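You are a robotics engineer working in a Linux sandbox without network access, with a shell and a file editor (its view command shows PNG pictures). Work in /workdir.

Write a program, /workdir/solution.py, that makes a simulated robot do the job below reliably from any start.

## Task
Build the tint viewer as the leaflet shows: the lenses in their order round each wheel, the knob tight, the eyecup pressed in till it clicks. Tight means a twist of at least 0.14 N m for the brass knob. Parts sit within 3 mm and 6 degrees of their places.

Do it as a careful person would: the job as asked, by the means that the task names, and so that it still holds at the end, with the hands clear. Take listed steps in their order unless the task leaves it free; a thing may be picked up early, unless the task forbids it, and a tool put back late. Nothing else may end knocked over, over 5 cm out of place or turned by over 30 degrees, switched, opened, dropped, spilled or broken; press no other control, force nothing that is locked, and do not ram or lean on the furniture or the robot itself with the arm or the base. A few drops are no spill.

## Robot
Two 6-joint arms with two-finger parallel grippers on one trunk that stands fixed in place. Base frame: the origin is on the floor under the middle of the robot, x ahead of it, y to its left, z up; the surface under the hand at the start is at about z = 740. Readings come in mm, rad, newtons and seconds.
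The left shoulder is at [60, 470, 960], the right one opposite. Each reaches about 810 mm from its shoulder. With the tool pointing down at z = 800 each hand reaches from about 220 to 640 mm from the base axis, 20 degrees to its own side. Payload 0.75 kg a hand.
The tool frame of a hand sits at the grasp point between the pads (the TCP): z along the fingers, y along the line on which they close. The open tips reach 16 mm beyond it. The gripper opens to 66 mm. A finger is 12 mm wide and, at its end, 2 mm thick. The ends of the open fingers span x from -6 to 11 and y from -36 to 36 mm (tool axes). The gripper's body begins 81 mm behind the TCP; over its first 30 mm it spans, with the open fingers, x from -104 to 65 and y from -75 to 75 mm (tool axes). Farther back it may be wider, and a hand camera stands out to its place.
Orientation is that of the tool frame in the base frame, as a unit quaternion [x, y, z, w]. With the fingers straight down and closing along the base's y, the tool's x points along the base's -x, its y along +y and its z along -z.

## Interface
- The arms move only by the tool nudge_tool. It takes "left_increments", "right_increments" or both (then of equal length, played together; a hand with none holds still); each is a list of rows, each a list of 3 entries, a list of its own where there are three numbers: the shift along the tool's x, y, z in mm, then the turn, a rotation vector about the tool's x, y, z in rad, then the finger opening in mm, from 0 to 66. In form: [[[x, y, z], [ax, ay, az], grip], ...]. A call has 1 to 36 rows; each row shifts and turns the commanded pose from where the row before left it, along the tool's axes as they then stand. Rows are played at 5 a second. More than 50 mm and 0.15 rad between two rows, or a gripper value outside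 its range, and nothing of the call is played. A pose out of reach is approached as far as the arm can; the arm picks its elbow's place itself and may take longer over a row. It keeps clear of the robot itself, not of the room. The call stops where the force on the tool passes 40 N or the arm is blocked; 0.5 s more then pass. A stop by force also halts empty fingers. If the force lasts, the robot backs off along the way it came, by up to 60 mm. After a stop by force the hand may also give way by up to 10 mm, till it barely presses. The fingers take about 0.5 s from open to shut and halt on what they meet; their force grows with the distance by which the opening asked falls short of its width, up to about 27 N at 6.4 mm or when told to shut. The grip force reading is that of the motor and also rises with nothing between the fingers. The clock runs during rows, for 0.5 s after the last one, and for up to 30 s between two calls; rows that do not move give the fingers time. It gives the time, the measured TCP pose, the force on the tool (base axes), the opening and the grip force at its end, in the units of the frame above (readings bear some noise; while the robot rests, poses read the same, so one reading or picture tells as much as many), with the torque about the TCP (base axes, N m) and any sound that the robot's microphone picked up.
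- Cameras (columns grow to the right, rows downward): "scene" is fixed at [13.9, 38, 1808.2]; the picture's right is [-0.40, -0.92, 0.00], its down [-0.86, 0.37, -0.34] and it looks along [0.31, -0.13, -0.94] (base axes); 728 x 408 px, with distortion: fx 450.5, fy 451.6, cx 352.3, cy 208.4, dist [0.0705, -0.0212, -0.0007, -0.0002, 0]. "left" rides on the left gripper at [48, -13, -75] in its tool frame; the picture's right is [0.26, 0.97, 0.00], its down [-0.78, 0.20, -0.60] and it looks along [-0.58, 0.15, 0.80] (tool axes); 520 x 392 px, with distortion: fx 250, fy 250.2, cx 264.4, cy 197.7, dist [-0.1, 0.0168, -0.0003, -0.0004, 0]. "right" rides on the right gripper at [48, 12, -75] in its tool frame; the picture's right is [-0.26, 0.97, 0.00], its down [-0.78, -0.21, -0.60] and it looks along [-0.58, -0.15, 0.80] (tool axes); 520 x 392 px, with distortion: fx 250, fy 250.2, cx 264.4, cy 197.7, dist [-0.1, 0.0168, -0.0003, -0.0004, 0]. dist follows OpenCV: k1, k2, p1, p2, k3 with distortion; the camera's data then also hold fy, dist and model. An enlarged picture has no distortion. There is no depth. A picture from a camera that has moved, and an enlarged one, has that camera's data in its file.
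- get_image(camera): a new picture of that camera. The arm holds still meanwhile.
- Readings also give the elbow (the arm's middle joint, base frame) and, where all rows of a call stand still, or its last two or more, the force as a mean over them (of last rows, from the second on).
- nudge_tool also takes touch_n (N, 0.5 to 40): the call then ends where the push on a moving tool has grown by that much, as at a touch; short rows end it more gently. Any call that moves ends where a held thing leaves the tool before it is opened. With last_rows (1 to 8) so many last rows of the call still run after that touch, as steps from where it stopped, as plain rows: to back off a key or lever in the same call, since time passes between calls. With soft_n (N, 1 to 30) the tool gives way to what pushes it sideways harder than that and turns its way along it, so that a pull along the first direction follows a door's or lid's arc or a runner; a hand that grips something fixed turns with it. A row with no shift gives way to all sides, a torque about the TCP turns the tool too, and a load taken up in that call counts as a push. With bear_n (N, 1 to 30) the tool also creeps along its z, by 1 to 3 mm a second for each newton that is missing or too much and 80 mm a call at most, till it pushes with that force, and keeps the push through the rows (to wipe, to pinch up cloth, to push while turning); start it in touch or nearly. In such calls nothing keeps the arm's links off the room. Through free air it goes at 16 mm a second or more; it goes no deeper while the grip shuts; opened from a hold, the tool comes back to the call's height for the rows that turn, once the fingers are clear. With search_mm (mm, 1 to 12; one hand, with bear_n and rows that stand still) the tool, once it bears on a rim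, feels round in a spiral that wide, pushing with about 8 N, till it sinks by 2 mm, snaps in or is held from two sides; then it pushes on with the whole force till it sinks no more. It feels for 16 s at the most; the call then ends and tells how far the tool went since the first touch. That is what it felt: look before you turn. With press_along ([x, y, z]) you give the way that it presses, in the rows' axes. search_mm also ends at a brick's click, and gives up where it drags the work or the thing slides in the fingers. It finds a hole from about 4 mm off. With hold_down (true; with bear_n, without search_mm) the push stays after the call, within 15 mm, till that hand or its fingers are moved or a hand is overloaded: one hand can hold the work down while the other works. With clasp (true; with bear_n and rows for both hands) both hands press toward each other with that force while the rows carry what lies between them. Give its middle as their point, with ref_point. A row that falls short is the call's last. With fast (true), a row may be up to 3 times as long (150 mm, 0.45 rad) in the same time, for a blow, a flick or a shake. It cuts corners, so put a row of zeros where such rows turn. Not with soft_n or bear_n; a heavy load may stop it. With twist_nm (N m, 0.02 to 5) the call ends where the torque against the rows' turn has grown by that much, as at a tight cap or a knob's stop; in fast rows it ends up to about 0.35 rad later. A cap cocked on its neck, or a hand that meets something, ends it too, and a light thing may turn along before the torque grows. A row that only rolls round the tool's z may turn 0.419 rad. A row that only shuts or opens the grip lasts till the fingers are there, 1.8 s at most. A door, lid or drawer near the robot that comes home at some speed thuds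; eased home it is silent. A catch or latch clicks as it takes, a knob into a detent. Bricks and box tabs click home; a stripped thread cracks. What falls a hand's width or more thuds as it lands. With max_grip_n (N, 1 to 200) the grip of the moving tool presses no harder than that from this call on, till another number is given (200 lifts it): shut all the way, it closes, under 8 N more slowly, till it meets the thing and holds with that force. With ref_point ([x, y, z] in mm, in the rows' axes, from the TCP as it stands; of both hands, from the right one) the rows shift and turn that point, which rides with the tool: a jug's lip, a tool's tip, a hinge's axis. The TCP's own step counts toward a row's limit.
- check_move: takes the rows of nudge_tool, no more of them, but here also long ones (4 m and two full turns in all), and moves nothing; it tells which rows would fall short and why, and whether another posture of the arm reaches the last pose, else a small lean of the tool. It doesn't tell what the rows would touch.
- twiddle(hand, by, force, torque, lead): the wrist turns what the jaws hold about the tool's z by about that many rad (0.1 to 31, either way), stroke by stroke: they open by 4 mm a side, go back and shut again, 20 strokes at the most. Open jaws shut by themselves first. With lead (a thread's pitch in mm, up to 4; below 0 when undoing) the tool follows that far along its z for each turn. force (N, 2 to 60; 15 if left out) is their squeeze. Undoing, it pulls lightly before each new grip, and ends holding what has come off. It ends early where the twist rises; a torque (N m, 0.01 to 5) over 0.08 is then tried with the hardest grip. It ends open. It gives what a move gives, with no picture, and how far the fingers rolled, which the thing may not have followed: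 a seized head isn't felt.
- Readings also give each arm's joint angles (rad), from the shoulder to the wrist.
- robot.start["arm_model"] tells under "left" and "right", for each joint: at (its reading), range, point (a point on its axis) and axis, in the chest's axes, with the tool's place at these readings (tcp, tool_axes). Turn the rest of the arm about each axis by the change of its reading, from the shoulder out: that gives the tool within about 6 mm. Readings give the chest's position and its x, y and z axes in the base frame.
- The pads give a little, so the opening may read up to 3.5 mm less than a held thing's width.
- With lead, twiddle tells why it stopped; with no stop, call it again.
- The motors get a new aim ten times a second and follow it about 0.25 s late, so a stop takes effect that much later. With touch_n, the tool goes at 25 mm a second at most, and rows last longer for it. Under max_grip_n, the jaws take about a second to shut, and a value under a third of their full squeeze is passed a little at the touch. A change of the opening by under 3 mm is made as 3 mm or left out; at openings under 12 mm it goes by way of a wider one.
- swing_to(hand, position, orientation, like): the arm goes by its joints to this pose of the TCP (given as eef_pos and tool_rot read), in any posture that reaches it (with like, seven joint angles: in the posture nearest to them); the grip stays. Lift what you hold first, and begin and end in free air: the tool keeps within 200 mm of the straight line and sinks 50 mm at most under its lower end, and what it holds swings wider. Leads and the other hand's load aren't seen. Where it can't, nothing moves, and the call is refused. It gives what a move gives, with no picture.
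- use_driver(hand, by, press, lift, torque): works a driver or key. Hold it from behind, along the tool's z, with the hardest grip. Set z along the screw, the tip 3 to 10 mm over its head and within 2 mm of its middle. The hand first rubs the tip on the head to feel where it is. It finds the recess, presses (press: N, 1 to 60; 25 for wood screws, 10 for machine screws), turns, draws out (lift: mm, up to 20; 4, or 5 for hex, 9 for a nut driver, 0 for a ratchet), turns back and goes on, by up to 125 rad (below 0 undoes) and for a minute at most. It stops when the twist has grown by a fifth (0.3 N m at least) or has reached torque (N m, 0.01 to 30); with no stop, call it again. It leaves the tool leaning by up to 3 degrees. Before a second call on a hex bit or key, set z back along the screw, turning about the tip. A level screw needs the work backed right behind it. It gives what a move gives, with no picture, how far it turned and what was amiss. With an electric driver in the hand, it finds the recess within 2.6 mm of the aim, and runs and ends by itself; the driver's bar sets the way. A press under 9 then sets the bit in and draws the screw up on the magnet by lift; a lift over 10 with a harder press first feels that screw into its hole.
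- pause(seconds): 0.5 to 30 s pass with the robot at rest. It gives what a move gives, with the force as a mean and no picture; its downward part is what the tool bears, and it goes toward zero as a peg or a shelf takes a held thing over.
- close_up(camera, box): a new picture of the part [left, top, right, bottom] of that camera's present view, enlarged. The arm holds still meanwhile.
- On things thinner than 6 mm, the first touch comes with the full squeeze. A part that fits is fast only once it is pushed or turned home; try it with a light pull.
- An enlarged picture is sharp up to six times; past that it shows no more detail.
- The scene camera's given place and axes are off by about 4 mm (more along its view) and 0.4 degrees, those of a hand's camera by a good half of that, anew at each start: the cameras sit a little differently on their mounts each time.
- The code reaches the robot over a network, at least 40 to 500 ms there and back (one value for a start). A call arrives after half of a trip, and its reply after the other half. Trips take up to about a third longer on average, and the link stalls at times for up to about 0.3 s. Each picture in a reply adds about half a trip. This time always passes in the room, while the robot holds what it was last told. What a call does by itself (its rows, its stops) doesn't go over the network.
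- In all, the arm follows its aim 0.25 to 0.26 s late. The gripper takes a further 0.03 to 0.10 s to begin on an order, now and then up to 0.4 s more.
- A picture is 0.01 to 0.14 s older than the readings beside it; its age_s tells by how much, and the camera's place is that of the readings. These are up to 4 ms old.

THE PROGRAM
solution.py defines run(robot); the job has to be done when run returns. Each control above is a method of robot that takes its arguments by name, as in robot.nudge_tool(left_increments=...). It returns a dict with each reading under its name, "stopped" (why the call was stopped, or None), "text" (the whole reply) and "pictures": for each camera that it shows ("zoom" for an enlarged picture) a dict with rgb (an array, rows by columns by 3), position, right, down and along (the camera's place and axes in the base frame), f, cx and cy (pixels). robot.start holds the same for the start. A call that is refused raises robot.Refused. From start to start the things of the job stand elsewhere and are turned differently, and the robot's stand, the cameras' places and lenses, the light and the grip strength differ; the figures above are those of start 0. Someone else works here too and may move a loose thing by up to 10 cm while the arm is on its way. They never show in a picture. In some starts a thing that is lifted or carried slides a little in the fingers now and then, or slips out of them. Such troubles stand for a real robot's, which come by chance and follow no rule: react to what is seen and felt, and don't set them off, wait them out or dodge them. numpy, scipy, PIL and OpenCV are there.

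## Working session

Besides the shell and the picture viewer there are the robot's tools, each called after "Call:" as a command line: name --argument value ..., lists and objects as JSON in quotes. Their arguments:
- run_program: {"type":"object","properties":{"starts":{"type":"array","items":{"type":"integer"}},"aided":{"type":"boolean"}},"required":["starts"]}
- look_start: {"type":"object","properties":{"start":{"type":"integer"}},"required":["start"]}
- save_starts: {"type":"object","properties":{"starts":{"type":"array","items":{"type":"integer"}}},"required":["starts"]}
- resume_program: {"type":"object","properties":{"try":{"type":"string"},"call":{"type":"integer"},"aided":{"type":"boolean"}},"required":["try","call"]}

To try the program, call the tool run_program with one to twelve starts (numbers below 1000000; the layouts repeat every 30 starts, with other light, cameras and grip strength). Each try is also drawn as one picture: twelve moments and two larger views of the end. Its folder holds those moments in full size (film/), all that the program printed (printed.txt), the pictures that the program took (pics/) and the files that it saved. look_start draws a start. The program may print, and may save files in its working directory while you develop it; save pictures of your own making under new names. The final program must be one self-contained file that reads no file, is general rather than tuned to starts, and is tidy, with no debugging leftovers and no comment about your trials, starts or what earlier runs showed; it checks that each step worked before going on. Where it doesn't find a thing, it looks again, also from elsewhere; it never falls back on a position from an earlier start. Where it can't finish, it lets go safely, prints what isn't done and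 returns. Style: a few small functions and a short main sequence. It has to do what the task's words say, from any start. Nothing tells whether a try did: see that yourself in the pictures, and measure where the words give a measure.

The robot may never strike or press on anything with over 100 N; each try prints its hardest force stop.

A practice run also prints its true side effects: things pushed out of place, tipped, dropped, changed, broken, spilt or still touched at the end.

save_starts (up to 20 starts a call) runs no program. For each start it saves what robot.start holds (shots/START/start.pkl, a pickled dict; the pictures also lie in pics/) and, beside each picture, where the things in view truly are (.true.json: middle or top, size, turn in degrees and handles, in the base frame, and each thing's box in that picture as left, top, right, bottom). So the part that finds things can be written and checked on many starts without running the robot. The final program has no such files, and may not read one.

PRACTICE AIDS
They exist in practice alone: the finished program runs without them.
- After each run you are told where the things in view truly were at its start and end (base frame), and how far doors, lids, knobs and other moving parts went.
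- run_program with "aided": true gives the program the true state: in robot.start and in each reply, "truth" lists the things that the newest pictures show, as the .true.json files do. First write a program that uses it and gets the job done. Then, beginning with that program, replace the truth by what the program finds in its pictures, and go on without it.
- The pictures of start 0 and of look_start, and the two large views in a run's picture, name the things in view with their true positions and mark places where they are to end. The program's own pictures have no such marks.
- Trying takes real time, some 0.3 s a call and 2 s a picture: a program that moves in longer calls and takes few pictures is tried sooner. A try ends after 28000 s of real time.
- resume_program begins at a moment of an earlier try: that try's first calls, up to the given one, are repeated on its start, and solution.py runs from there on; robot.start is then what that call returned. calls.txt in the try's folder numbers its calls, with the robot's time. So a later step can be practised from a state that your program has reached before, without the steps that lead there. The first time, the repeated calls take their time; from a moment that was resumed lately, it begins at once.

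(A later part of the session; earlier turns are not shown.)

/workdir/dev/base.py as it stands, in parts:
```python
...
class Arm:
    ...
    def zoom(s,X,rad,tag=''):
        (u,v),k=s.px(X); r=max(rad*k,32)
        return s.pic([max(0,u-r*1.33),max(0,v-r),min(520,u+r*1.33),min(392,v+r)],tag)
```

View /workdir/runs/057_start1034/film.png

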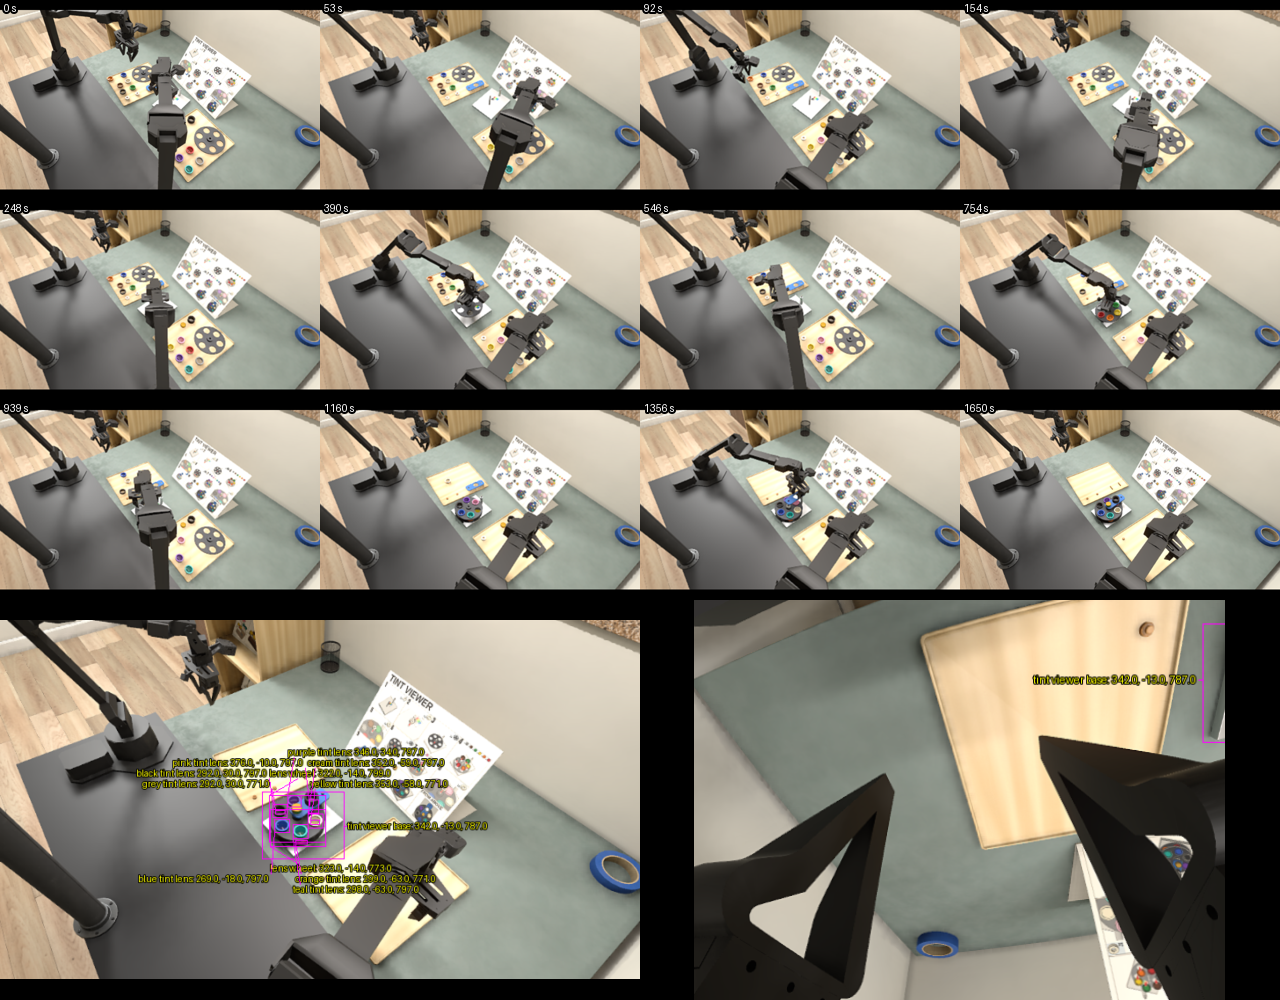

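```bash
cd /workdir && cat > dev/ends.py <<'E'
import sys,glob,cv2,numpy as np
ims=[]
for d in sorted(glob.glob(f'/workdir/runs/{sys.argv[1]}_*')):
    f=sorted(glob.glob(d+'/pics/*zoom.png'),key=lambda f:int(f.split('/')[-1].split('_')[0]))[-1]
    im=cv2.resize(cv2.imread(f),(400,300),interpolation=cv2.INTER_AREA);cv2.putText(im,d.split('start')[-1],(4,20),0,0.7,(0,0,255),2);ims.append(im)
ims+=[ims[0]*0]*(-len(ims)%4)
cv2.imwrite('/workdir/v/a.png',np.vstack([np.hstack(ims[k:k+4]) for k in range(0,len(ims),4)]))
E
python3 dev/ends.py 057
```

```text
(no output)
```

View /workdir/v/a.png

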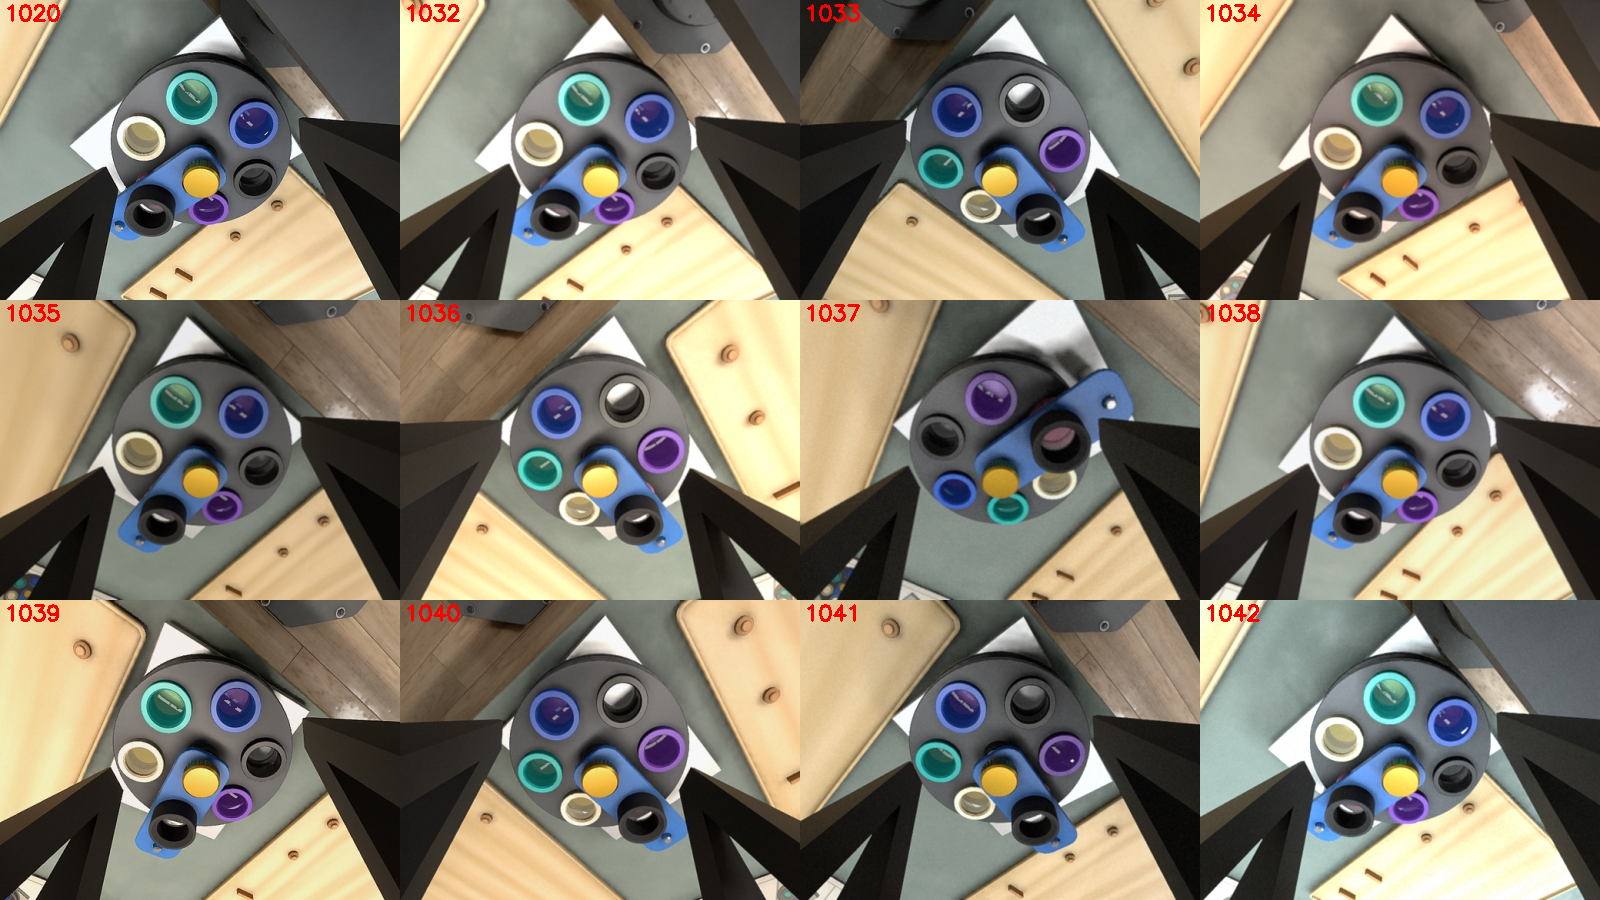

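```bash
cd /workdir && sed -n 1,22p solution.py; grep -n -i "truth\|open(\|pickle\|imwrite\|debug\|todo\|trial\|start [0-9]\|run [0-9]\|earlier\|sleep" solution.py; grep -n "print(" solution.py; grep -h -o "#.*" solution.py | grep -v "^# ---" | cut -c1-130; cmp solution.py runs/057_start1042/solution.py && echo same
```

```text
"""Builds the tint viewer with two soft arms, guided by the hand cameras. Lengths in mm, angles in rad.

The arms are first calibrated on the wheels and the base. Each part is found by fitting its edges to a picture, and is
measured again before it is gripped, in the fingers, and in its seat. The main sequence, `build`, is at the end.
"""
import contextlib
import functools
import itertools

import cv2
import numpy as np
from scipy.optimize import least_squares, linear_sum_assignment
from scipy.spatial import ConvexHull
from scipy.spatial.transform import Rotation

inv, norm = np.linalg.inv, np.linalg.norm


# ---------------------------------------------------------------- frames

def frame(shift=(0, 0, 0), turn=(0, 0, 0)):
    """A 4 x 4 pose from a shift and a rotation vector."""
1733:            print(f"{what}: {mishap}")
1845:    print(f"The knob is tight at {twist:.2f} N m.")
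1859:            print(f"setting a part down: {mishap}")
1865:            print(f"clearing the hands: {mishap}")
1872:        print("The eyecup has clicked, and the tint viewer is built.")
1874:        print(f"The tint viewer is not finished, from this step on: {trouble}")
# a round part counts as looking the same so often in a full turn
# where it is gripped: how wide it is there, and how high that is
# how often it looks the same in a full turn
# how far from upright it is looked for after a fall
# with a margin
# the top wheel with its lenses and all that is under it
# the middle of the fingers' ends in the tool frame
# how far a fit may stray from its guess: shifts, then turns
# how many pixels a fit reaches for edges, round by round
# a fit must not gain by hiding behind other things
# the readings hold a seventh joint that never moves
# in the tool frame
# from the shoulder to the wrist when the arm is stretched out
# of the joints, in N m per rad
# Expected size of an arm's errors: joint zeros, sag under weight, the shoulder's mount, the gripper's mount.
# the two arms count their rolls opposite ways
# heights of the table, the trays' floors and the base's top
# these parts lie on stands of this height in the trays
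# where there is room for a wheel in the left tray and in the right one
# how each lens looks: on its rim, in its glass and on its side
# the height at which the fingers' ends pass over everything
# `top`: the base, or the last wheel on it
# where parts went missing; tool poses that did not work
# whether a mishap may have moved the assembly
# whether anything has fallen out of a hand
# if it has been moved, one lens may pass for its neighbour
# the lenses have some play
# the cost of setting a part down on the way, in the units of `efforts`
# the height of the axle's end over the base
# N m
# until it has worked
# else something is in the way, and must not be pressed on
# too little of the assembly shows from so near
# from under the wheels
# a wheel may hide the base, which has just been seen
# the twist that the wrist reads while the knob runs freely
# the jaws push it squarely, so that it cannot slide out of them
# The leaflet's order, anticlockwise from above, beginning at the post.
same
```

Call:
run_program --starts '[1043,1044,1045,1046,1047,1048,1049,1051,1053,1055,1058,1060]'

```text
start 1043: the program ran to its end; ended at 1309 s after 806 calls; force stops 0; side effects: none; picture: runs/058_start1043/film.png
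truly, at the start (base frame, mm): tint viewer base middle [409.0, 57.0, 787.0], turned -98.0 degrees; white spacer middle [289.0, 234.0, 755.0], turned -90.0 degrees; white spacer middle [359.0, 234.0, 755.0], turned -90.0 degrees; white spacer middle [289.0, -94.0, 755.0], turned -90.0 degrees; lens wheel middle [483.0, 380.0, 754.0], turned -90.0 degrees; red tint lens middle [343.0, -235.0, 752.0], turned -78.0 degrees; orange tint lens middle [287.0, 432.0, 752.0], turned -90.0 degrees; yellow tint lens middle [303.0, -350.0, 749.0], turned -91.0 degrees; green tint lens middle [357.0, 296.0, 752.0], turned -90.0 degrees; brown tint lens middle [287.0, 364.0, 752.0], turned -90.0 degrees; grey tint lens middle [357.0, -292.0, 752.0], turned -90.0 degrees; lens wheel middle [483.0, -240.0, 754.0], turned -90.0 degrees; blue tint lens middle [357.0, 432.0, 752.0], turned -90.0 degrees; teal tint lens middle [287.0, -292.0, 752.0], turned -90.0 degrees; cream tint lens middle [357.0, 364.0, 752.0], turned -90.0 degrees; pink tint lens middle [357.0, -156.0, 752.0], turned -90.0 degrees
truly, at the end (base frame, mm): tint viewer base middle [301.0, 34.0, 787.0], turned -93.0 degrees; lens wheel middle [281.0, 35.0, 799.0], turned -153.0 degrees; yellow tint lens middle [306.0, -13.0, 771.0], turned 97.0 degrees; grey tint lens middle [256.0, 83.0, 771.0], turned 176.0 degrees; lens wheel middle [281.0, 35.0, 773.0], turned -33.0 degrees; blue tint lens middle [227.0, 37.0, 797.0], turned -33.0 degrees; teal tint lens middle [252.0, -10.0, 797.0], turned -78.0 degrees; cream tint lens middle [306.0, -13.0, 797.0], turned -139.0 degrees; pink tint lens middle [335.0, 32.0, 797.0], turned -109.0 degrees; purple tint lens middle [310.0, 80.0, 797.0], turned -152.0 degrees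; black tint lens middle [256.0, 83.0, 797.0], turned -123.0 degrees; blue bridge plate middle [327.0, 33.0, 819.0], turned -93.0 degrees; brass knob middle [281.0, 35.0, 831.0], turned -133.0 degrees; black eyecup middle [334.0, 33.0, 831.0], turned -164.0 degrees; bridge tray middle [409.0, 333.0, 747.0], turned -90.0 degrees; eyecup tray middle [409.0, -192.0, 747.0], turned -90.0 degrees
The knob is tight at 0.22 N m.
The eyecup has clicked, and the tint viewer is built.

start 1044: the program ran to its end; ended at 1405 s after 875 calls; force stops 0; side effects: none; picture: runs/058_start1044/film.png
truly, at the start (base frame, mm): tint viewer base middle [464.0, -24.0, 787.0], turned -106.0 degrees; white spacer middle [289.0, 134.0, 755.0], turned -90.0 degrees; white spacer middle [359.0, 134.0, 755.0], turned -90.0 degrees; white spacer middle [289.0, -194.0, 755.0], turned -90.0 degrees; lens wheel middle [483.0, 280.0, 754.0], turned -90.0 degrees; red tint lens middle [357.0, -324.0, 752.0], turned -90.0 degrees; orange tint lens middle [330.0, 390.0, 749.0], turned 83.0 degrees; yellow tint lens middle [287.0, -256.0, 752.0], turned -90.0 degrees; green tint lens middle [357.0, 196.0, 752.0], turned -90.0 degrees; brown tint lens middle [287.0, 284.0, 752.0], turned -145.0 degrees; grey tint lens middle [357.0, -392.0, 752.0], turned -90.0 degrees; lens wheel middle [483.0, -340.0, 754.0], turned -90.0 degrees; blue tint lens middle [357.0, 332.0, 752.0], turned -90.0 degrees; teal tint lens middle [287.0, -392.0, 752.0], turned -90.0 degrees; cream tint lens middle [357.0, 264.0, 752.0], turned -90.0 degrees; pink tint lens middle [357.0, -256.0, 752.0], turned -90.0 degrees
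truly, at the end (base frame, mm): tint viewer base middle [350.0, -20.0, 787.0], turned -105.0 degrees; white spacer middle [331.0, -15.0, 760.0], turned -105.0 degrees; lens wheel middle [331.0, -14.0, 773.0], turned -105.0 degrees; orange tint lens middle [293.0, -53.0, 771.0], turned -129.0 degrees; yellow tint lens middle [345.0, -67.0, 771.0], turned -54.0 degrees; green tint lens middle [382.0, -29.0, 771.0], turned -93.0 degrees; brown tint lens middle [369.0, 23.0, 771.0], turned 124.0 degrees; grey tint lens middle [317.0, 38.0, 771.0], turned 60.0 degrees; lens wheel middle [331.0, -14.0, 799.0], turned -45.0 degrees; blue tint lens middle [279.0, -1.0, 797.0], turned -44.0 degrees; teal tint lens middle [293.0, -53.0, 797.0], turned -75.0 degrees; cream tint lens middle [345.0, -67.0, 797.0], turned -62.0 degrees; pink tint lens middle [383.0, -29.0, 797.0], turned -106.0 degrees; purple tint lens middle [369.0, 24.0, 797.0], turned 76.0 degrees; black tint lens middle [317.0, 38.0, 797.0], turned -105.0 degrees; blue bridge plate middle [376.0, -27.0, 819.0], turned -105.0 degrees
wheel: the right arm stopped: stopped in row 3 (right hand): the held thing left the tool; the commanded pose is now the measured one
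The knob is tight at 0.22 N m.
The eyecup has clicked, and the tint viewer is built.

start 1045: the program ran to its end; ended at 1123 s after 753 calls; force stops 0; side effects: none; picture: runs/058_start1045/film.png
truly, at the start (base frame, mm): tint viewer base middle [430.0, -81.0, 787.0], turned -95.0 degrees; white spacer middle [332.0, 91.0, 755.0], turned -92.0 degrees; white spacer middle [402.0, 89.0, 755.0], turned -92.0 degrees; white spacer middle [339.0, -244.0, 755.0], turned -90.0 degrees; lens wheel middle [531.0, 231.0, 754.0], turned -92.0 degrees; red tint lens middle [407.0, -374.0, 752.0], turned -90.0 degrees; orange tint lens middle [337.0, 289.0, 752.0], turned -92.0 degrees; yellow tint lens middle [337.0, -306.0, 752.0], turned -90.0 degrees; green tint lens middle [402.0, 151.0, 752.0], turned -92.0 degrees; brown tint lens middle [335.0, 221.0, 752.0], turned -92.0 degrees; grey tint lens middle [407.0, -442.0, 752.0], turned -90.0 degrees; lens wheel middle [533.0, -390.0, 754.0], turned -90.0 degrees; blue tint lens middle [407.0, 287.0, 752.0], turned -92.0 degrees; teal tint lens middle [337.0, -442.0, 752.0], turned -90.0 degrees; cream tint lens middle [405.0, 219.0, 752.0], turned -92.0 degrees; pink tint lens middle [419.0, -277.0, 752.0], turned -95.0 degrees
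truly, at the end (base frame, mm): tint viewer base middle [352.0, -48.0, 787.0], turned -102.0 degrees; white spacer middle [333.0, -44.0, 786.0], turned -87.0 degrees; white spacer middle [333.0, -44.0, 812.0], turned -105.0 degrees; white spacer middle [333.0, -44.0, 760.0], turned -84.0 degrees; lens wheel middle [333.0, -44.0, 773.0], turned -102.0 degrees; orange tint lens middle [296.0, -83.0, 771.0], turned -75.0 degrees; yellow tint lens middle [349.0, -95.0, 771.0], turned -28.0 degrees; green tint lens middle [386.0, -55.0, 771.0], turned -72.0 degrees; brown tint lens middle [369.0, -3.0, 771.0], turned -165.0 degrees; grey tint lens middle [317.0, 7.0, 771.0], turned 63.0 degrees; lens wheel middle [333.0, -44.0, 799.0], turned -41.0 degrees; blue tint lens middle [280.0, -33.0, 797.0], turned -44.0 degrees; teal tint lens middle [298.0, -84.0, 797.0], turned 4.0 degrees; cream tint lens middle [351.0, -94.0, 797.0], turned -73.0 degrees; pink tint lens middle [386.0, -54.0, 797.0], turned -106.0 degrees; purple tint lens middle [368.0, -3.0, 797.0], turned -42.0 degrees
The knob is tight at 0.22 N m.
The eyecup has clicked, and the tint viewer is built.

start 1046: the program ran to its end; ended at 1576 s after 827 calls; force stops 0; side effects: none; picture: runs/058_start1046/film.png
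truly, at the start (base frame, mm): tint viewer base middle [534.0, -24.0, 787.0], turned 176.0 degrees; white spacer middle [389.0, 134.0, 755.0], turned -90.0 degrees; white spacer middle [459.0, 134.0, 755.0], turned -90.0 degrees; white spacer middle [391.0, -191.0, 755.0], turned -92.0 degrees; lens wheel middle [583.0, 280.0, 754.0], turned -90.0 degrees; red tint lens middle [526.0, -177.0, 752.0], turned 33.0 degrees; orange tint lens middle [387.0, 332.0, 752.0], turned -90.0 degrees; yellow tint lens middle [388.0, -253.0, 752.0], turned -92.0 degrees; green tint lens middle [457.0, 196.0, 752.0], turned -90.0 degrees; brown tint lens middle [366.0, 271.0, 752.0], turned -139.0 degrees; grey tint lens middle [454.0, -391.0, 752.0], turned -92.0 degrees; lens wheel middle [581.0, -343.0, 754.0], turned -92.0 degrees; blue tint lens middle [457.0, 332.0, 752.0], turned -90.0 degrees; teal tint lens middle [384.0, -389.0, 752.0], turned -92.0 degrees; cream tint lens middle [457.0, 264.0, 752.0], turned -90.0 degrees; pink tint lens middle [458.0, -255.0, 752.0], turned -92.0 degrees
truly, at the end (base frame, mm): tint viewer base middle [397.0, -41.0, 787.0], turned -163.0 degrees; white spacer middle [391.0, -22.0, 760.0], turned -102.0 degrees; white spacer middle [391.0, -22.0, 812.0], turned -118.0 degrees; lens wheel middle [391.0, -22.0, 773.0], turned -103.0 degrees; red tint lens middle [376.0, 29.0, 771.0], turned -175.0 degrees; orange tint lens middle [339.0, -10.0, 771.0], turned -28.0 degrees; yellow tint lens middle [354.0, -62.0, 771.0], turned -90.0 degrees; green tint lens middle [407.0, -74.0, 771.0], turned -73.0 degrees; brown tint lens middle [444.0, -35.0, 771.0], turned -1.0 degrees; grey tint lens middle [428.0, 17.0, 771.0], turned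 -89.0 degrees; lens wheel middle [391.0, -22.0, 799.0], turned -42.0 degrees; blue tint lens middle [375.0, 29.0, 797.0], turned -88.0 degrees; teal tint lens middle [339.0, -10.0, 797.0], turned -149.0 degrees; cream tint lens middle [355.0, -62.0, 797.0], turned 166.0 degrees; pink tint lens middle [407.0, -74.0, 797.0], turned -46.0 degrees; purple tint lens middle [444.0, -34.0, 797.0], turned -90.0 degrees
purple lens: it is not where it should be
The knob is tight at 0.22 N m.
The eyecup has clicked, and the tint viewer is built.

start 1047: the program ran to its end; ended at 1183 s after 770 calls; force stops 0; side effects: none; picture: runs/058_start1047/film.png
truly, at the start (base frame, mm): tint viewer base middle [549.0, -77.0, 787.0], turned -85.0 degrees; white spacer middle [393.0, 82.0, 755.0], turned -87.0 degrees; white spacer middle [463.0, 85.0, 755.0], turned -87.0 degrees; white spacer middle [389.0, -244.0, 755.0], turned -90.0 degrees; lens wheel middle [580.0, 238.0, 754.0], turned -87.0 degrees; red tint lens middle [457.0, -374.0, 752.0], turned -90.0 degrees; orange tint lens middle [381.0, 279.0, 752.0], turned -87.0 degrees; yellow tint lens middle [387.0, -306.0, 752.0], turned -90.0 degrees; green tint lens middle [458.0, 147.0, 752.0], turned -87.0 degrees; brown tint lens middle [385.0, 211.0, 752.0], turned -87.0 degrees; grey tint lens middle [457.0, -442.0, 752.0], turned -90.0 degrees; lens wheel middle [583.0, -390.0, 754.0], turned -90.0 degrees; blue tint lens middle [451.0, 283.0, 752.0], turned -87.0 degrees; teal tint lens middle [455.0, -499.0, 749.0], turned -4.0 degrees; cream tint lens middle [455.0, 215.0, 752.0], turned -87.0 degrees; pink tint lens middle [457.0, -306.0, 752.0], turned -90.0 degrees
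truly, at the end (base frame, mm): tint viewer base middle [398.0, -51.0, 787.0], turned -93.0 degrees; white spacer middle [378.0, -50.0, 760.0], turned -93.0 degrees; white spacer middle [378.0, -50.0, 786.0], turned -90.0 degrees; lens wheel middle [378.0, -50.0, 773.0], turned -95.0 degrees; orange tint lens middle [347.0, -94.0, 771.0], turned -165.0 degrees; yellow tint lens middle [401.0, -99.0, 771.0], turned -21.0 degrees; green tint lens middle [432.0, -55.0, 771.0], turned -111.0 degrees; brown tint lens middle [409.0, -6.0, 771.0], turned -168.0 degrees; grey tint lens middle [356.0, 0.0, 771.0], turned 69.0 degrees; lens wheel middle [378.0, -50.0, 799.0], turned -32.0 degrees; blue tint lens middle [324.0, -47.0, 797.0], turned -33.0 degrees; teal tint lens middle [349.0, -95.0, 797.0], turned 141.0 degrees; cream tint lens middle [403.0, -98.0, 797.0], turned -167.0 degrees; pink tint lens middle [432.0, -52.0, 797.0], turned -79.0 degrees; purple tint lens middle [407.0, -4.0, 797.0], turned -32.0 degrees; black tint lens middle [353.0, -2.0, 797.0], turned -90.0 degrees
The knob is tight at 0.21 N m.
The eyecup has clicked, and the tint viewer is built.

start 1048: the program ran to its end; ended at 1523 s after 822 calls; force stops 0; side effects: none; picture: runs/058_start1048/film.png
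truly, at the start (base frame, mm): tint viewer base middle [482.0, -40.0, 787.0], turned -101.0 degrees; white spacer middle [389.0, 134.0, 755.0], turned -90.0 degrees; white spacer middle [459.0, 134.0, 755.0], turned -90.0 degrees; white spacer middle [389.0, -194.0, 755.0], turned -90.0 degrees; lens wheel middle [583.0, 280.0, 754.0], turned -90.0 degrees; red tint lens middle [457.0, -324.0, 752.0], turned -90.0 degrees; orange tint lens middle [371.0, 390.0, 749.0], turned -9.0 degrees; yellow tint lens middle [387.0, -256.0, 752.0], turned -90.0 degrees; green tint lens middle [457.0, 196.0, 752.0], turned -90.0 degrees; brown tint lens middle [387.0, 264.0, 752.0], turned -90.0 degrees; grey tint lens middle [457.0, -392.0, 752.0], turned -90.0 degrees; lens wheel middle [583.0, -340.0, 754.0], turned -90.0 degrees; blue tint lens middle [457.0, 332.0, 752.0], turned -90.0 degrees; teal tint lens middle [387.0, -392.0, 752.0], turned -90.0 degrees; cream tint lens middle [457.0, 264.0, 752.0], turned -90.0 degrees; pink tint lens middle [457.0, -256.0, 752.0], turned -90.0 degrees
truly, at the end (base frame, mm): tint viewer base middle [415.0, -51.0, 787.0], turned -102.0 degrees; white spacer middle [395.0, -47.0, 786.0], turned -167.0 degrees; white spacer middle [395.0, -47.0, 812.0], turned -103.0 degrees; lens wheel middle [395.0, -46.0, 799.0], turned -102.0 degrees; red tint lens middle [342.0, -36.0, 771.0], turned -101.0 degrees; orange tint lens middle [360.0, -87.0, 771.0], turned -124.0 degrees; yellow tint lens middle [413.0, -97.0, 771.0], turned -145.0 degrees; green tint lens middle [449.0, -57.0, 771.0], turned -25.0 degrees; brown tint lens middle [431.0, -5.0, 771.0], turned 126.0 degrees; grey tint lens middle [378.0, 5.0, 771.0], turned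 -10.0 degrees; lens wheel middle [395.0, -46.0, 773.0], turned -41.0 degrees; blue tint lens middle [343.0, -35.0, 797.0], turned -43.0 degrees; teal tint lens middle [359.0, -86.0, 797.0], turned 2.0 degrees; cream tint lens middle [412.0, -98.0, 797.0], turned -72.0 degrees; pink tint lens middle [448.0, -58.0, 797.0], turned -101.0 degrees; purple tint lens middle [432.0, -7.0, 797.0], turned 6.0 degrees
orange lens: it does not go down
The knob is tight at 0.23 N m.
The eyecup has clicked, and the tint viewer is built.

start 1049: the program ran to its end; ended at 1434 s after 832 calls; force stops 0; side effects: none; picture: runs/058_start1049/film.png
truly, at the start (base frame, mm): tint viewer base middle [464.0, -84.0, 787.0], turned -104.0 degrees; white spacer middle [331.0, 95.0, 755.0], turned -93.0 degrees; white spacer middle [401.0, 92.0, 755.0], turned -93.0 degrees; white spacer middle [341.0, -243.0, 755.0], turned -91.0 degrees; lens wheel middle [532.0, 231.0, 754.0], turned -93.0 degrees; red tint lens middle [407.0, -373.0, 752.0], turned -91.0 degrees; orange tint lens middle [339.0, 293.0, 752.0], turned -93.0 degrees; yellow tint lens middle [338.0, -305.0, 752.0], turned -91.0 degrees; green tint lens middle [402.0, 154.0, 752.0], turned -93.0 degrees; brown tint lens middle [315.0, 229.0, 752.0], turned 167.0 degrees; grey tint lens middle [407.0, -441.0, 752.0], turned -91.0 degrees; lens wheel middle [533.0, -390.0, 754.0], turned -91.0 degrees; blue tint lens middle [409.0, 290.0, 752.0], turned -93.0 degrees; teal tint lens middle [321.0, -499.0, 749.0], turned -158.0 degrees; cream tint lens middle [406.0, 222.0, 752.0], turned -93.0 degrees; pink tint lens middle [408.0, -305.0, 752.0], turned -91.0 degrees
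truly, at the end (base frame, mm): tint viewer base middle [360.0, -47.0, 787.0], turned -102.0 degrees; white spacer middle [340.0, -43.0, 760.0], turned -106.0 degrees; white spacer middle [340.0, -43.0, 786.0], turned -101.0 degrees; lens wheel middle [340.0, -43.0, 773.0], turned -102.0 degrees; orange tint lens middle [304.0, -83.0, 771.0], turned 118.0 degrees; yellow tint lens middle [357.0, -94.0, 771.0], turned -29.0 degrees; green tint lens middle [393.0, -54.0, 771.0], turned -91.0 degrees; brown tint lens middle [377.0, -3.0, 771.0], turned 90.0 degrees; grey tint lens middle [324.0, 9.0, 771.0], turned 63.0 degrees; lens wheel middle [340.0, -43.0, 799.0], turned -42.0 degrees; blue tint lens middle [288.0, -32.0, 797.0], turned -47.0 degrees; teal tint lens middle [304.0, -83.0, 797.0], turned -5.0 degrees; cream tint lens middle [358.0, -94.0, 797.0], turned 179.0 degrees; pink tint lens middle [393.0, -53.0, 797.0], turned -102.0 degrees; purple tint lens middle [376.0, -2.0, 797.0], turned -42.0 degrees; black tint lens middle [323.0, 8.0, 797.0], turned -106.0 degrees
brown lens: it is not where it should be
The knob is tight at 0.23 N m.
The eyecup has clicked, and the tint viewer is built.

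start 1051: the program ran to its end; ended at 1503 s after 827 calls; force stops 0; side effects: none; picture: runs/058_start1051/film.png
truly, at the start (base frame, mm): tint viewer base middle [460.0, -31.0, 787.0], turned 82.0 degrees; white spacer middle [339.0, 134.0, 755.0], turned -90.0 degrees; white spacer middle [409.0, 134.0, 755.0], turned -90.0 degrees; white spacer middle [339.0, -194.0, 755.0], turned -90.0 degrees; lens wheel middle [533.0, 280.0, 754.0], turned -90.0 degrees; red tint lens middle [407.0, -324.0, 752.0], turned -90.0 degrees; orange tint lens middle [337.0, 332.0, 752.0], turned -90.0 degrees; yellow tint lens middle [337.0, -256.0, 752.0], turned -90.0 degrees; green tint lens middle [407.0, 196.0, 752.0], turned -90.0 degrees; brown tint lens middle [337.0, 264.0, 752.0], turned -90.0 degrees; grey tint lens middle [407.0, -392.0, 752.0], turned -90.0 degrees; lens wheel middle [533.0, -340.0, 754.0], turned -90.0 degrees; blue tint lens middle [407.0, 332.0, 752.0], turned -90.0 degrees; teal tint lens middle [337.0, -392.0, 752.0], turned -90.0 degrees; cream tint lens middle [407.0, 264.0, 752.0], turned -90.0 degrees; pink tint lens middle [406.0, -217.0, 752.0], turned -12.0 degrees
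truly, at the end (base frame, mm): tint viewer base middle [360.0, -40.0, 787.0], turned 76.0 degrees; white spacer middle [379.0, -45.0, 812.0], turned -80.0 degrees; white spacer middle [379.0, -45.0, 786.0], turned -96.0 degrees; lens wheel middle [379.0, -45.0, 799.0], turned -105.0 degrees; orange tint lens middle [418.0, -7.0, 771.0], turned -73.0 degrees; yellow tint lens middle [365.0, 8.0, 771.0], turned -75.0 degrees; green tint lens middle [327.0, -30.0, 771.0], turned -90.0 degrees; brown tint lens middle [340.0, -82.0, 771.0], turned -1.0 degrees; grey tint lens middle [393.0, -97.0, 771.0], turned -31.0 degrees; lens wheel middle [379.0, -44.0, 773.0], turned -46.0 degrees; blue tint lens middle [431.0, -58.0, 797.0], turned -61.0 degrees; teal tint lens middle [417.0, -6.0, 797.0], turned 91.0 degrees; cream tint lens middle [365.0, 7.0, 797.0], turned -134.0 degrees; pink tint lens middle [327.0, -31.0, 797.0], turned -41.0 degrees; purple tint lens middle [341.0, -83.0, 797.0], turned -60.0 degrees; black tint lens middle [393.0, -97.0, 797.0], turned -16.0 degrees
orange lens: it is not where it should be
The knob is tight at 0.21 N m.
The eyecup has clicked, and the tint viewer is built.

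start 1053: the program ran to its end; ended at 1179 s after 760 calls; force stops 0; side effects: none; picture: runs/058_start1053/film.png
truly, at the start (base frame, mm): tint viewer base middle [520.0, -65.0, 787.0], turned -84.0 degrees; white spacer middle [339.0, 84.0, 755.0], turned -90.0 degrees; white spacer middle [409.0, 84.0, 755.0], turned -90.0 degrees; white spacer middle [339.0, -244.0, 755.0], turned -90.0 degrees; lens wheel middle [533.0, 230.0, 754.0], turned -90.0 degrees; red tint lens middle [407.0, -374.0, 752.0], turned -90.0 degrees; orange tint lens middle [337.0, 282.0, 752.0], turned -90.0 degrees; yellow tint lens middle [337.0, -306.0, 752.0], turned -90.0 degrees; green tint lens middle [407.0, 146.0, 752.0], turned -90.0 degrees; brown tint lens middle [337.0, 214.0, 752.0], turned -90.0 degrees; grey tint lens middle [399.0, -452.0, 752.0], turned 118.0 degrees; lens wheel middle [533.0, -390.0, 754.0], turned -90.0 degrees; blue tint lens middle [407.0, 282.0, 752.0], turned -90.0 degrees; teal tint lens middle [337.0, -442.0, 752.0], turned -90.0 degrees; cream tint lens middle [407.0, 214.0, 752.0], turned -90.0 degrees; pink tint lens middle [407.0, -306.0, 752.0], turned -90.0 degrees
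truly, at the end (base frame, mm): tint viewer base middle [357.0, -56.0, 787.0], turned -88.0 degrees; white spacer middle [337.0, -57.0, 760.0], turned -88.0 degrees; white spacer middle [337.0, -57.0, 786.0], turned -101.0 degrees; lens wheel middle [337.0, -57.0, 773.0], turned -148.0 degrees; orange tint lens middle [311.0, -105.0, 771.0], turned -77.0 degrees; yellow tint lens middle [366.0, -102.0, 771.0], turned -13.0 degrees; green tint lens middle [391.0, -55.0, 771.0], turned -72.0 degrees; brown tint lens middle [362.0, -9.0, 771.0], turned -148.0 degrees; grey tint lens middle [308.0, -11.0, 771.0], turned 179.0 degrees; lens wheel middle [337.0, -57.0, 799.0], turned -27.0 degrees; blue tint lens middle [283.0, -59.0, 797.0], turned -176.0 degrees; teal tint lens middle [312.0, -105.0, 797.0], turned 17.0 degrees; cream tint lens middle [366.0, -103.0, 797.0], turned -59.0 degrees; pink tint lens middle [391.0, -54.0, 797.0], turned -89.0 degrees; purple tint lens middle [362.0, -9.0, 797.0], turned -26.0 degrees; black tint lens middle [308.0, -11.0, 797.0], turned -103.0 degrees
The knob is tight at 0.23 N m.
The eyecup has clicked, and the tint viewer is built.

start 1055: the program ran to its end; ended at 1258 s after 779 calls; force stops 0; side effects: none; picture: runs/058_start1055/film.png
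truly, at the start (base frame, mm): tint viewer base middle [474.0, -2.0, 787.0], turned -94.0 degrees; white spacer middle [339.0, 178.0, 755.0], turned -90.0 degrees; white spacer middle [409.0, 178.0, 755.0], turned -90.0 degrees; white spacer middle [339.0, -144.0, 755.0], turned -90.0 degrees; lens wheel middle [532.0, 325.0, 754.0], turned -90.0 degrees; red tint lens middle [407.0, -274.0, 752.0], turned -90.0 degrees; orange tint lens middle [336.0, 376.0, 752.0], turned -90.0 degrees; yellow tint lens middle [316.0, -205.0, 752.0], turned -150.0 degrees; green tint lens middle [407.0, 240.0, 752.0], turned -90.0 degrees; brown tint lens middle [336.0, 308.0, 752.0], turned -90.0 degrees; grey tint lens middle [407.0, -342.0, 752.0], turned -90.0 degrees; lens wheel middle [533.0, -290.0, 754.0], turned -90.0 degrees; blue tint lens middle [406.0, 376.0, 752.0], turned -90.0 degrees; teal tint lens middle [396.0, -404.0, 747.0], turned -54.0 degrees; cream tint lens middle [406.0, 308.0, 752.0], turned -90.0 degrees; pink tint lens middle [390.0, -212.0, 752.0], turned -142.0 degrees
truly, at the end (base frame, mm): tint viewer base middle [352.0, 11.0, 787.0], turned -95.0 degrees; white spacer middle [332.0, 12.0, 786.0], turned -110.0 degrees; white spacer middle [332.0, 12.0, 812.0], turned -114.0 degrees; lens wheel middle [332.0, 13.0, 799.0], turned -155.0 degrees; orange tint lens middle [302.0, -32.0, 771.0], turned -125.0 degrees; yellow tint lens middle [355.0, -37.0, 771.0], turned -51.0 degrees; green tint lens middle [387.0, 8.0, 771.0], turned -94.0 degrees; brown tint lens middle [363.0, 57.0, 771.0], turned -168.0 degrees; grey tint lens middle [310.0, 61.0, 771.0], turned 160.0 degrees; lens wheel middle [332.0, 12.0, 773.0], turned -35.0 degrees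; blue tint lens middle [279.0, 17.0, 797.0], turned -36.0 degrees; teal tint lens middle [301.0, -32.0, 797.0], turned -77.0 degrees; cream tint lens middle [355.0, -36.0, 797.0], turned -171.0 degrees; pink tint lens middle [386.0, 8.0, 797.0], turned -161.0 degrees; purple tint lens middle [363.0, 57.0, 797.0], turned -139.0 degrees; black tint lens middle [309.0, 61.0, 797.0], turned -109.0 degrees
The knob is tight at 0.25 N m.
The eyecup has clicked, and the tint viewer is built.

start 1058: the program ran to its end; ended at 1341 s after 809 calls; force stops 0; side effects: none; picture: runs/058_start1058/film.png
truly, at the start (base frame, mm): tint viewer base middle [475.0, -73.0, 787.0], turned -77.0 degrees; white spacer middle [332.0, 96.0, 755.0], turned -92.0 degrees; white spacer middle [402.0, 94.0, 755.0], turned -92.0 degrees; white spacer middle [339.0, -244.0, 755.0], turned -90.0 degrees; lens wheel middle [530.0, 237.0, 754.0], turned -92.0 degrees; red tint lens middle [407.0, -374.0, 752.0], turned -90.0 degrees; orange tint lens middle [335.0, 294.0, 752.0], turned -92.0 degrees; yellow tint lens middle [337.0, -306.0, 752.0], turned -90.0 degrees; green tint lens middle [401.0, 156.0, 752.0], turned -92.0 degrees; brown tint lens middle [333.0, 226.0, 752.0], turned -92.0 degrees; grey tint lens middle [390.0, -454.0, 752.0], turned -179.0 degrees; lens wheel middle [533.0, -390.0, 754.0], turned -90.0 degrees; blue tint lens middle [405.0, 292.0, 752.0], turned -92.0 degrees; teal tint lens middle [337.0, -442.0, 752.0], turned -90.0 degrees; cream tint lens middle [403.0, 224.0, 752.0], turned -92.0 degrees; pink tint lens middle [407.0, -306.0, 752.0], turned -90.0 degrees
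truly, at the end (base frame, mm): tint viewer base middle [361.0, -59.0, 787.0], turned -85.0 degrees; white spacer middle [341.0, -61.0, 760.0], turned -85.0 degrees; white spacer middle [341.0, -60.0, 786.0], turned -119.0 degrees; lens wheel middle [341.0, -60.0, 773.0], turned -144.0 degrees; orange tint lens middle [319.0, -110.0, 771.0], turned 106.0 degrees; yellow tint lens middle [373.0, -104.0, 771.0], turned -9.0 degrees; green tint lens middle [395.0, -55.0, 771.0], turned -112.0 degrees; brown tint lens middle [363.0, -11.0, 771.0], turned -145.0 degrees; grey tint lens middle [310.0, -17.0, 771.0], turned -141.0 degrees; lens wheel middle [341.0, -60.0, 799.0], turned -24.0 degrees; blue tint lens middle [287.0, -66.0, 797.0], turned -177.0 degrees; teal tint lens middle [319.0, -109.0, 797.0], turned 21.0 degrees; cream tint lens middle [373.0, -104.0, 797.0], turned 174.0 degrees; pink tint lens middle [394.0, -54.0, 797.0], turned -83.0 degrees; purple tint lens middle [362.0, -11.0, 797.0], turned -92.0 degrees; black tint lens middle [309.0, -17.0, 797.0], turned -98.0 degrees
red lens: it is not where it should be
The knob is tight at 0.21 N m.
The eyecup has clicked, and the tint viewer is built.

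start 1060: the program ran to its end; ended at 1610 s after 807 calls; force stops 0; side effects: none; picture: runs/058_start1060/film.png
truly, at the start (base frame, mm): tint viewer base middle [426.0, 21.0, 787.0], turned -179.0 degrees; white spacer middle [289.0, 184.0, 755.0], turned -90.0 degrees; white spacer middle [359.0, 184.0, 755.0], turned -90.0 degrees; white spacer middle [289.0, -144.0, 755.0], turned -90.0 degrees; lens wheel middle [483.0, 330.0, 754.0], turned -90.0 degrees; red tint lens middle [357.0, -274.0, 752.0], turned -90.0 degrees; orange tint lens middle [343.0, 444.0, 747.0], turned -8.0 degrees; yellow tint lens middle [287.0, -206.0, 752.0], turned -90.0 degrees; green tint lens middle [357.0, 246.0, 752.0], turned -90.0 degrees; brown tint lens middle [271.0, 322.0, 752.0], turned 53.0 degrees; grey tint lens middle [357.0, -342.0, 752.0], turned -90.0 degrees; lens wheel middle [483.0, -290.0, 754.0], turned -90.0 degrees; blue tint lens middle [357.0, 382.0, 752.0], turned -90.0 degrees; teal tint lens middle [281.0, -355.0, 752.0], turned 7.0 degrees; cream tint lens middle [357.0, 314.0, 752.0], turned -90.0 degrees; pink tint lens middle [357.0, -206.0, 752.0], turned -90.0 degrees
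truly, at the end (base frame, mm): tint viewer base middle [327.0, 2.0, 787.0], turned -167.0 degrees; lens wheel middle [323.0, 21.0, 799.0], turned -106.0 degrees; orange tint lens middle [272.0, 37.0, 771.0], turned 61.0 degrees; yellow tint lens middle [283.0, -15.0, 771.0], turned -108.0 degrees; green tint lens middle [334.0, -32.0, 771.0], turned -109.0 degrees; grey tint lens middle [363.0, 58.0, 771.0], turned 45.0 degrees; lens wheel middle [323.0, 21.0, 773.0], turned -48.0 degrees; blue tint lens middle [310.0, 74.0, 797.0], turned -91.0 degrees; teal tint lens middle [271.0, 36.0, 797.0], turned -98.0 degrees; cream tint lens middle [284.0, -17.0, 797.0], turned -17.0 degrees; pink tint lens middle [335.0, -31.0, 797.0], turned -61.0 degrees; purple tint lens middle [374.0, 6.0, 797.0], turned -104.0 degrees; black tint lens middle [361.0, 59.0, 797.0], turned -41.0 degrees; blue bridge plate middle [333.0, -25.0, 819.0], turned -167.0 degrees; brass knob middle [323.0, 21.0, 831.0], turned -102.0 degrees; black eyecup middle [335.0, -32.0, 831.0], turned 146.0 degrees
The knob is tight at 0.21 N m.
The eyecup has clicked, and the tint viewer is built.
```

```bash
cd /workdir && python3 dev/ends.py 058 && cmp solution.py runs/058_start1060/solution.py && echo same; head -3 runs/058_start1044/calls.txt | cut -c1-200; grep -c -i "thud" runs/05[78]_*/calls.txt | grep -v ":0"; cat runs/05[78]_*/printed.txt | sed 's/stopped in row.*hand)//' | cut -c1-90 | sort | uniq -c; grep -l "not where" runs/05[78]_*/printed.txt | wc -l
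```

```text
same
1 0.8 s swing_to
2 1.5 s swing_to
3 3.5 s nudge_tool
     24 The eyecup has clicked, and the tint viewer is built.
      8 The knob is tight at 0.21 N m.
      9 The knob is tight at 0.22 N m.
      4 The knob is tight at 0.23 N m.
      2 The knob is tight at 0.24 N m.
      1 The knob is tight at 0.25 N m.
      2 blue lens: it is not where it should be
      1 brown lens: it is not where it should be
      1 green lens: it is not where it should be
      1 green lens: the left arm stopped: : the held thing left the tool; the commanded pose is no
      1 grey lens: it is not where it should be
      1 orange lens: it does not go down
      1 orange lens: it is not where it should be
      2 purple lens: it is not where it should be
      1 red lens: it is not where it should be
      1 wheel: the left arm stopped: : the held thing left the tool; the commanded pose is now the
      2 wheel: the right arm stopped: : the held thing left the tool; the commanded pose is now th
8
```

View /workdir/v/a.png

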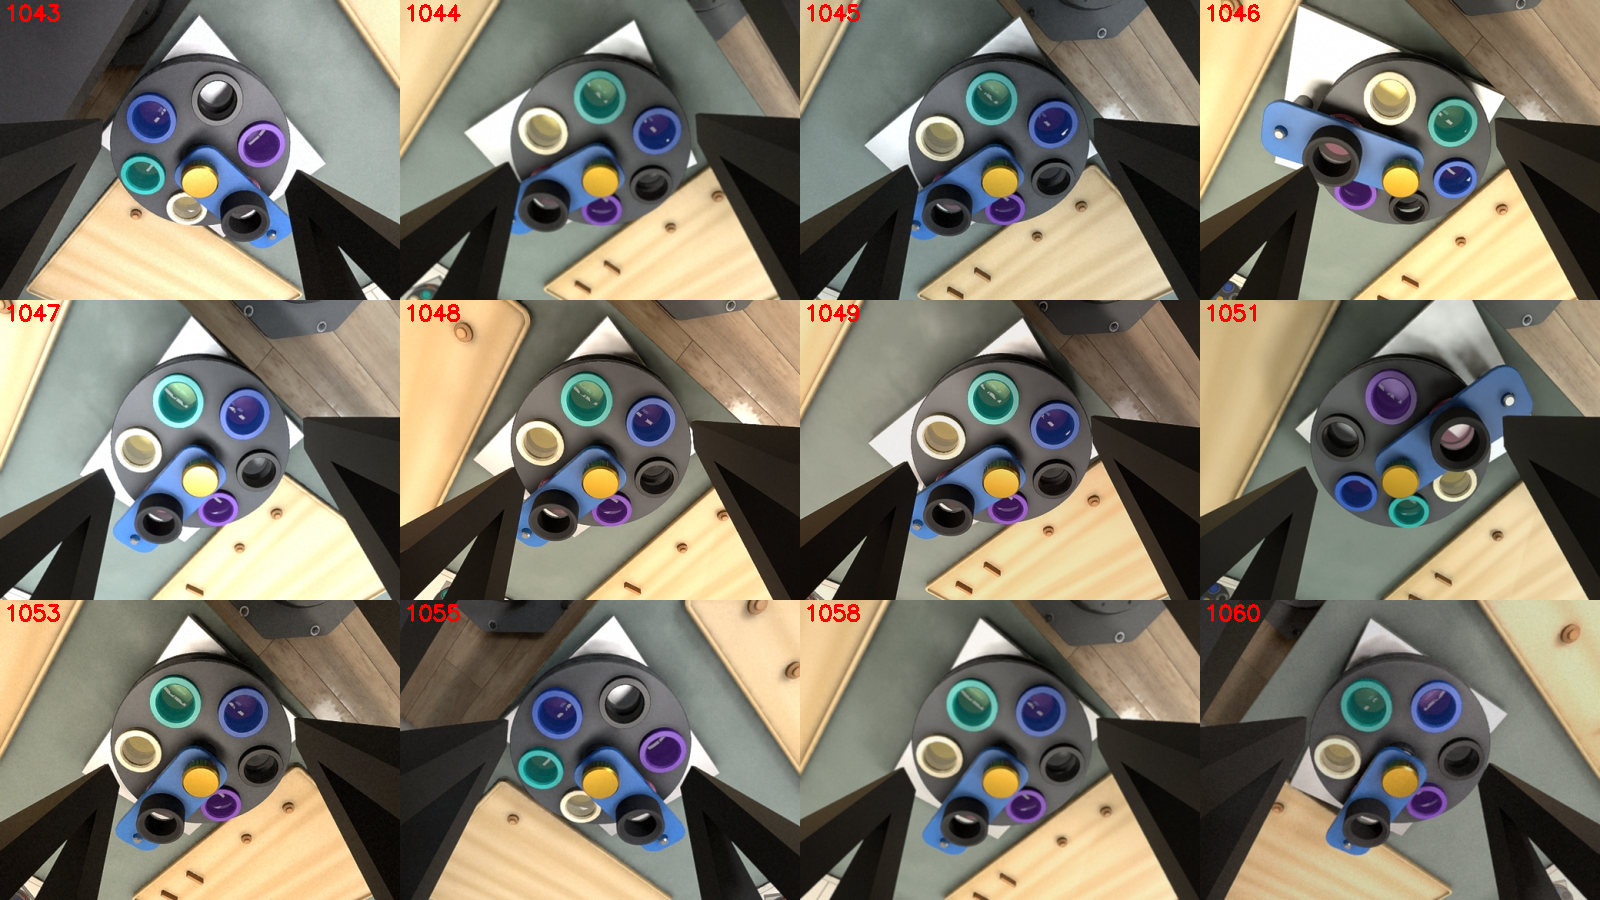

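```bash
cd /workdir && cat > /tmp/low.py <<'E'
import glob,cv2,json,numpy as np
rows=[]
for d in ('057_start1041','058_start1043','058_start1060'):
    fs=sorted(glob.glob(f'/workdir/runs/{d}/pics/*zoom.png'),key=lambda f:int(f.split('/')[-1].split('_')[0]))
    foc=[json.load(open(f[:-3]+'json'))['f'] for f in fs]
    wide=[k for k,f in enumerate(foc) if f<1.25*foc[-1]]
    pick=sorted(sorted(wide,key=lambda k:abs(k-0.53*len(fs)))[:4])
    ims=[]
    for k in pick:
        im=cv2.resize(cv2.imread(fs[k]),(400,300),interpolation=cv2.INTER_AREA);cv2.putText(im,f'{d[-4:]} {k}/{len(fs)}',(4,20),0,0.6,(0,0,255),2);ims.append(im)
    rows.append(np.hstack(ims))
cv2.imwrite('/workdir/v/a.png',np.vstack(rows))
E
python3 /tmp/low.py
```

```text
(no output)
```

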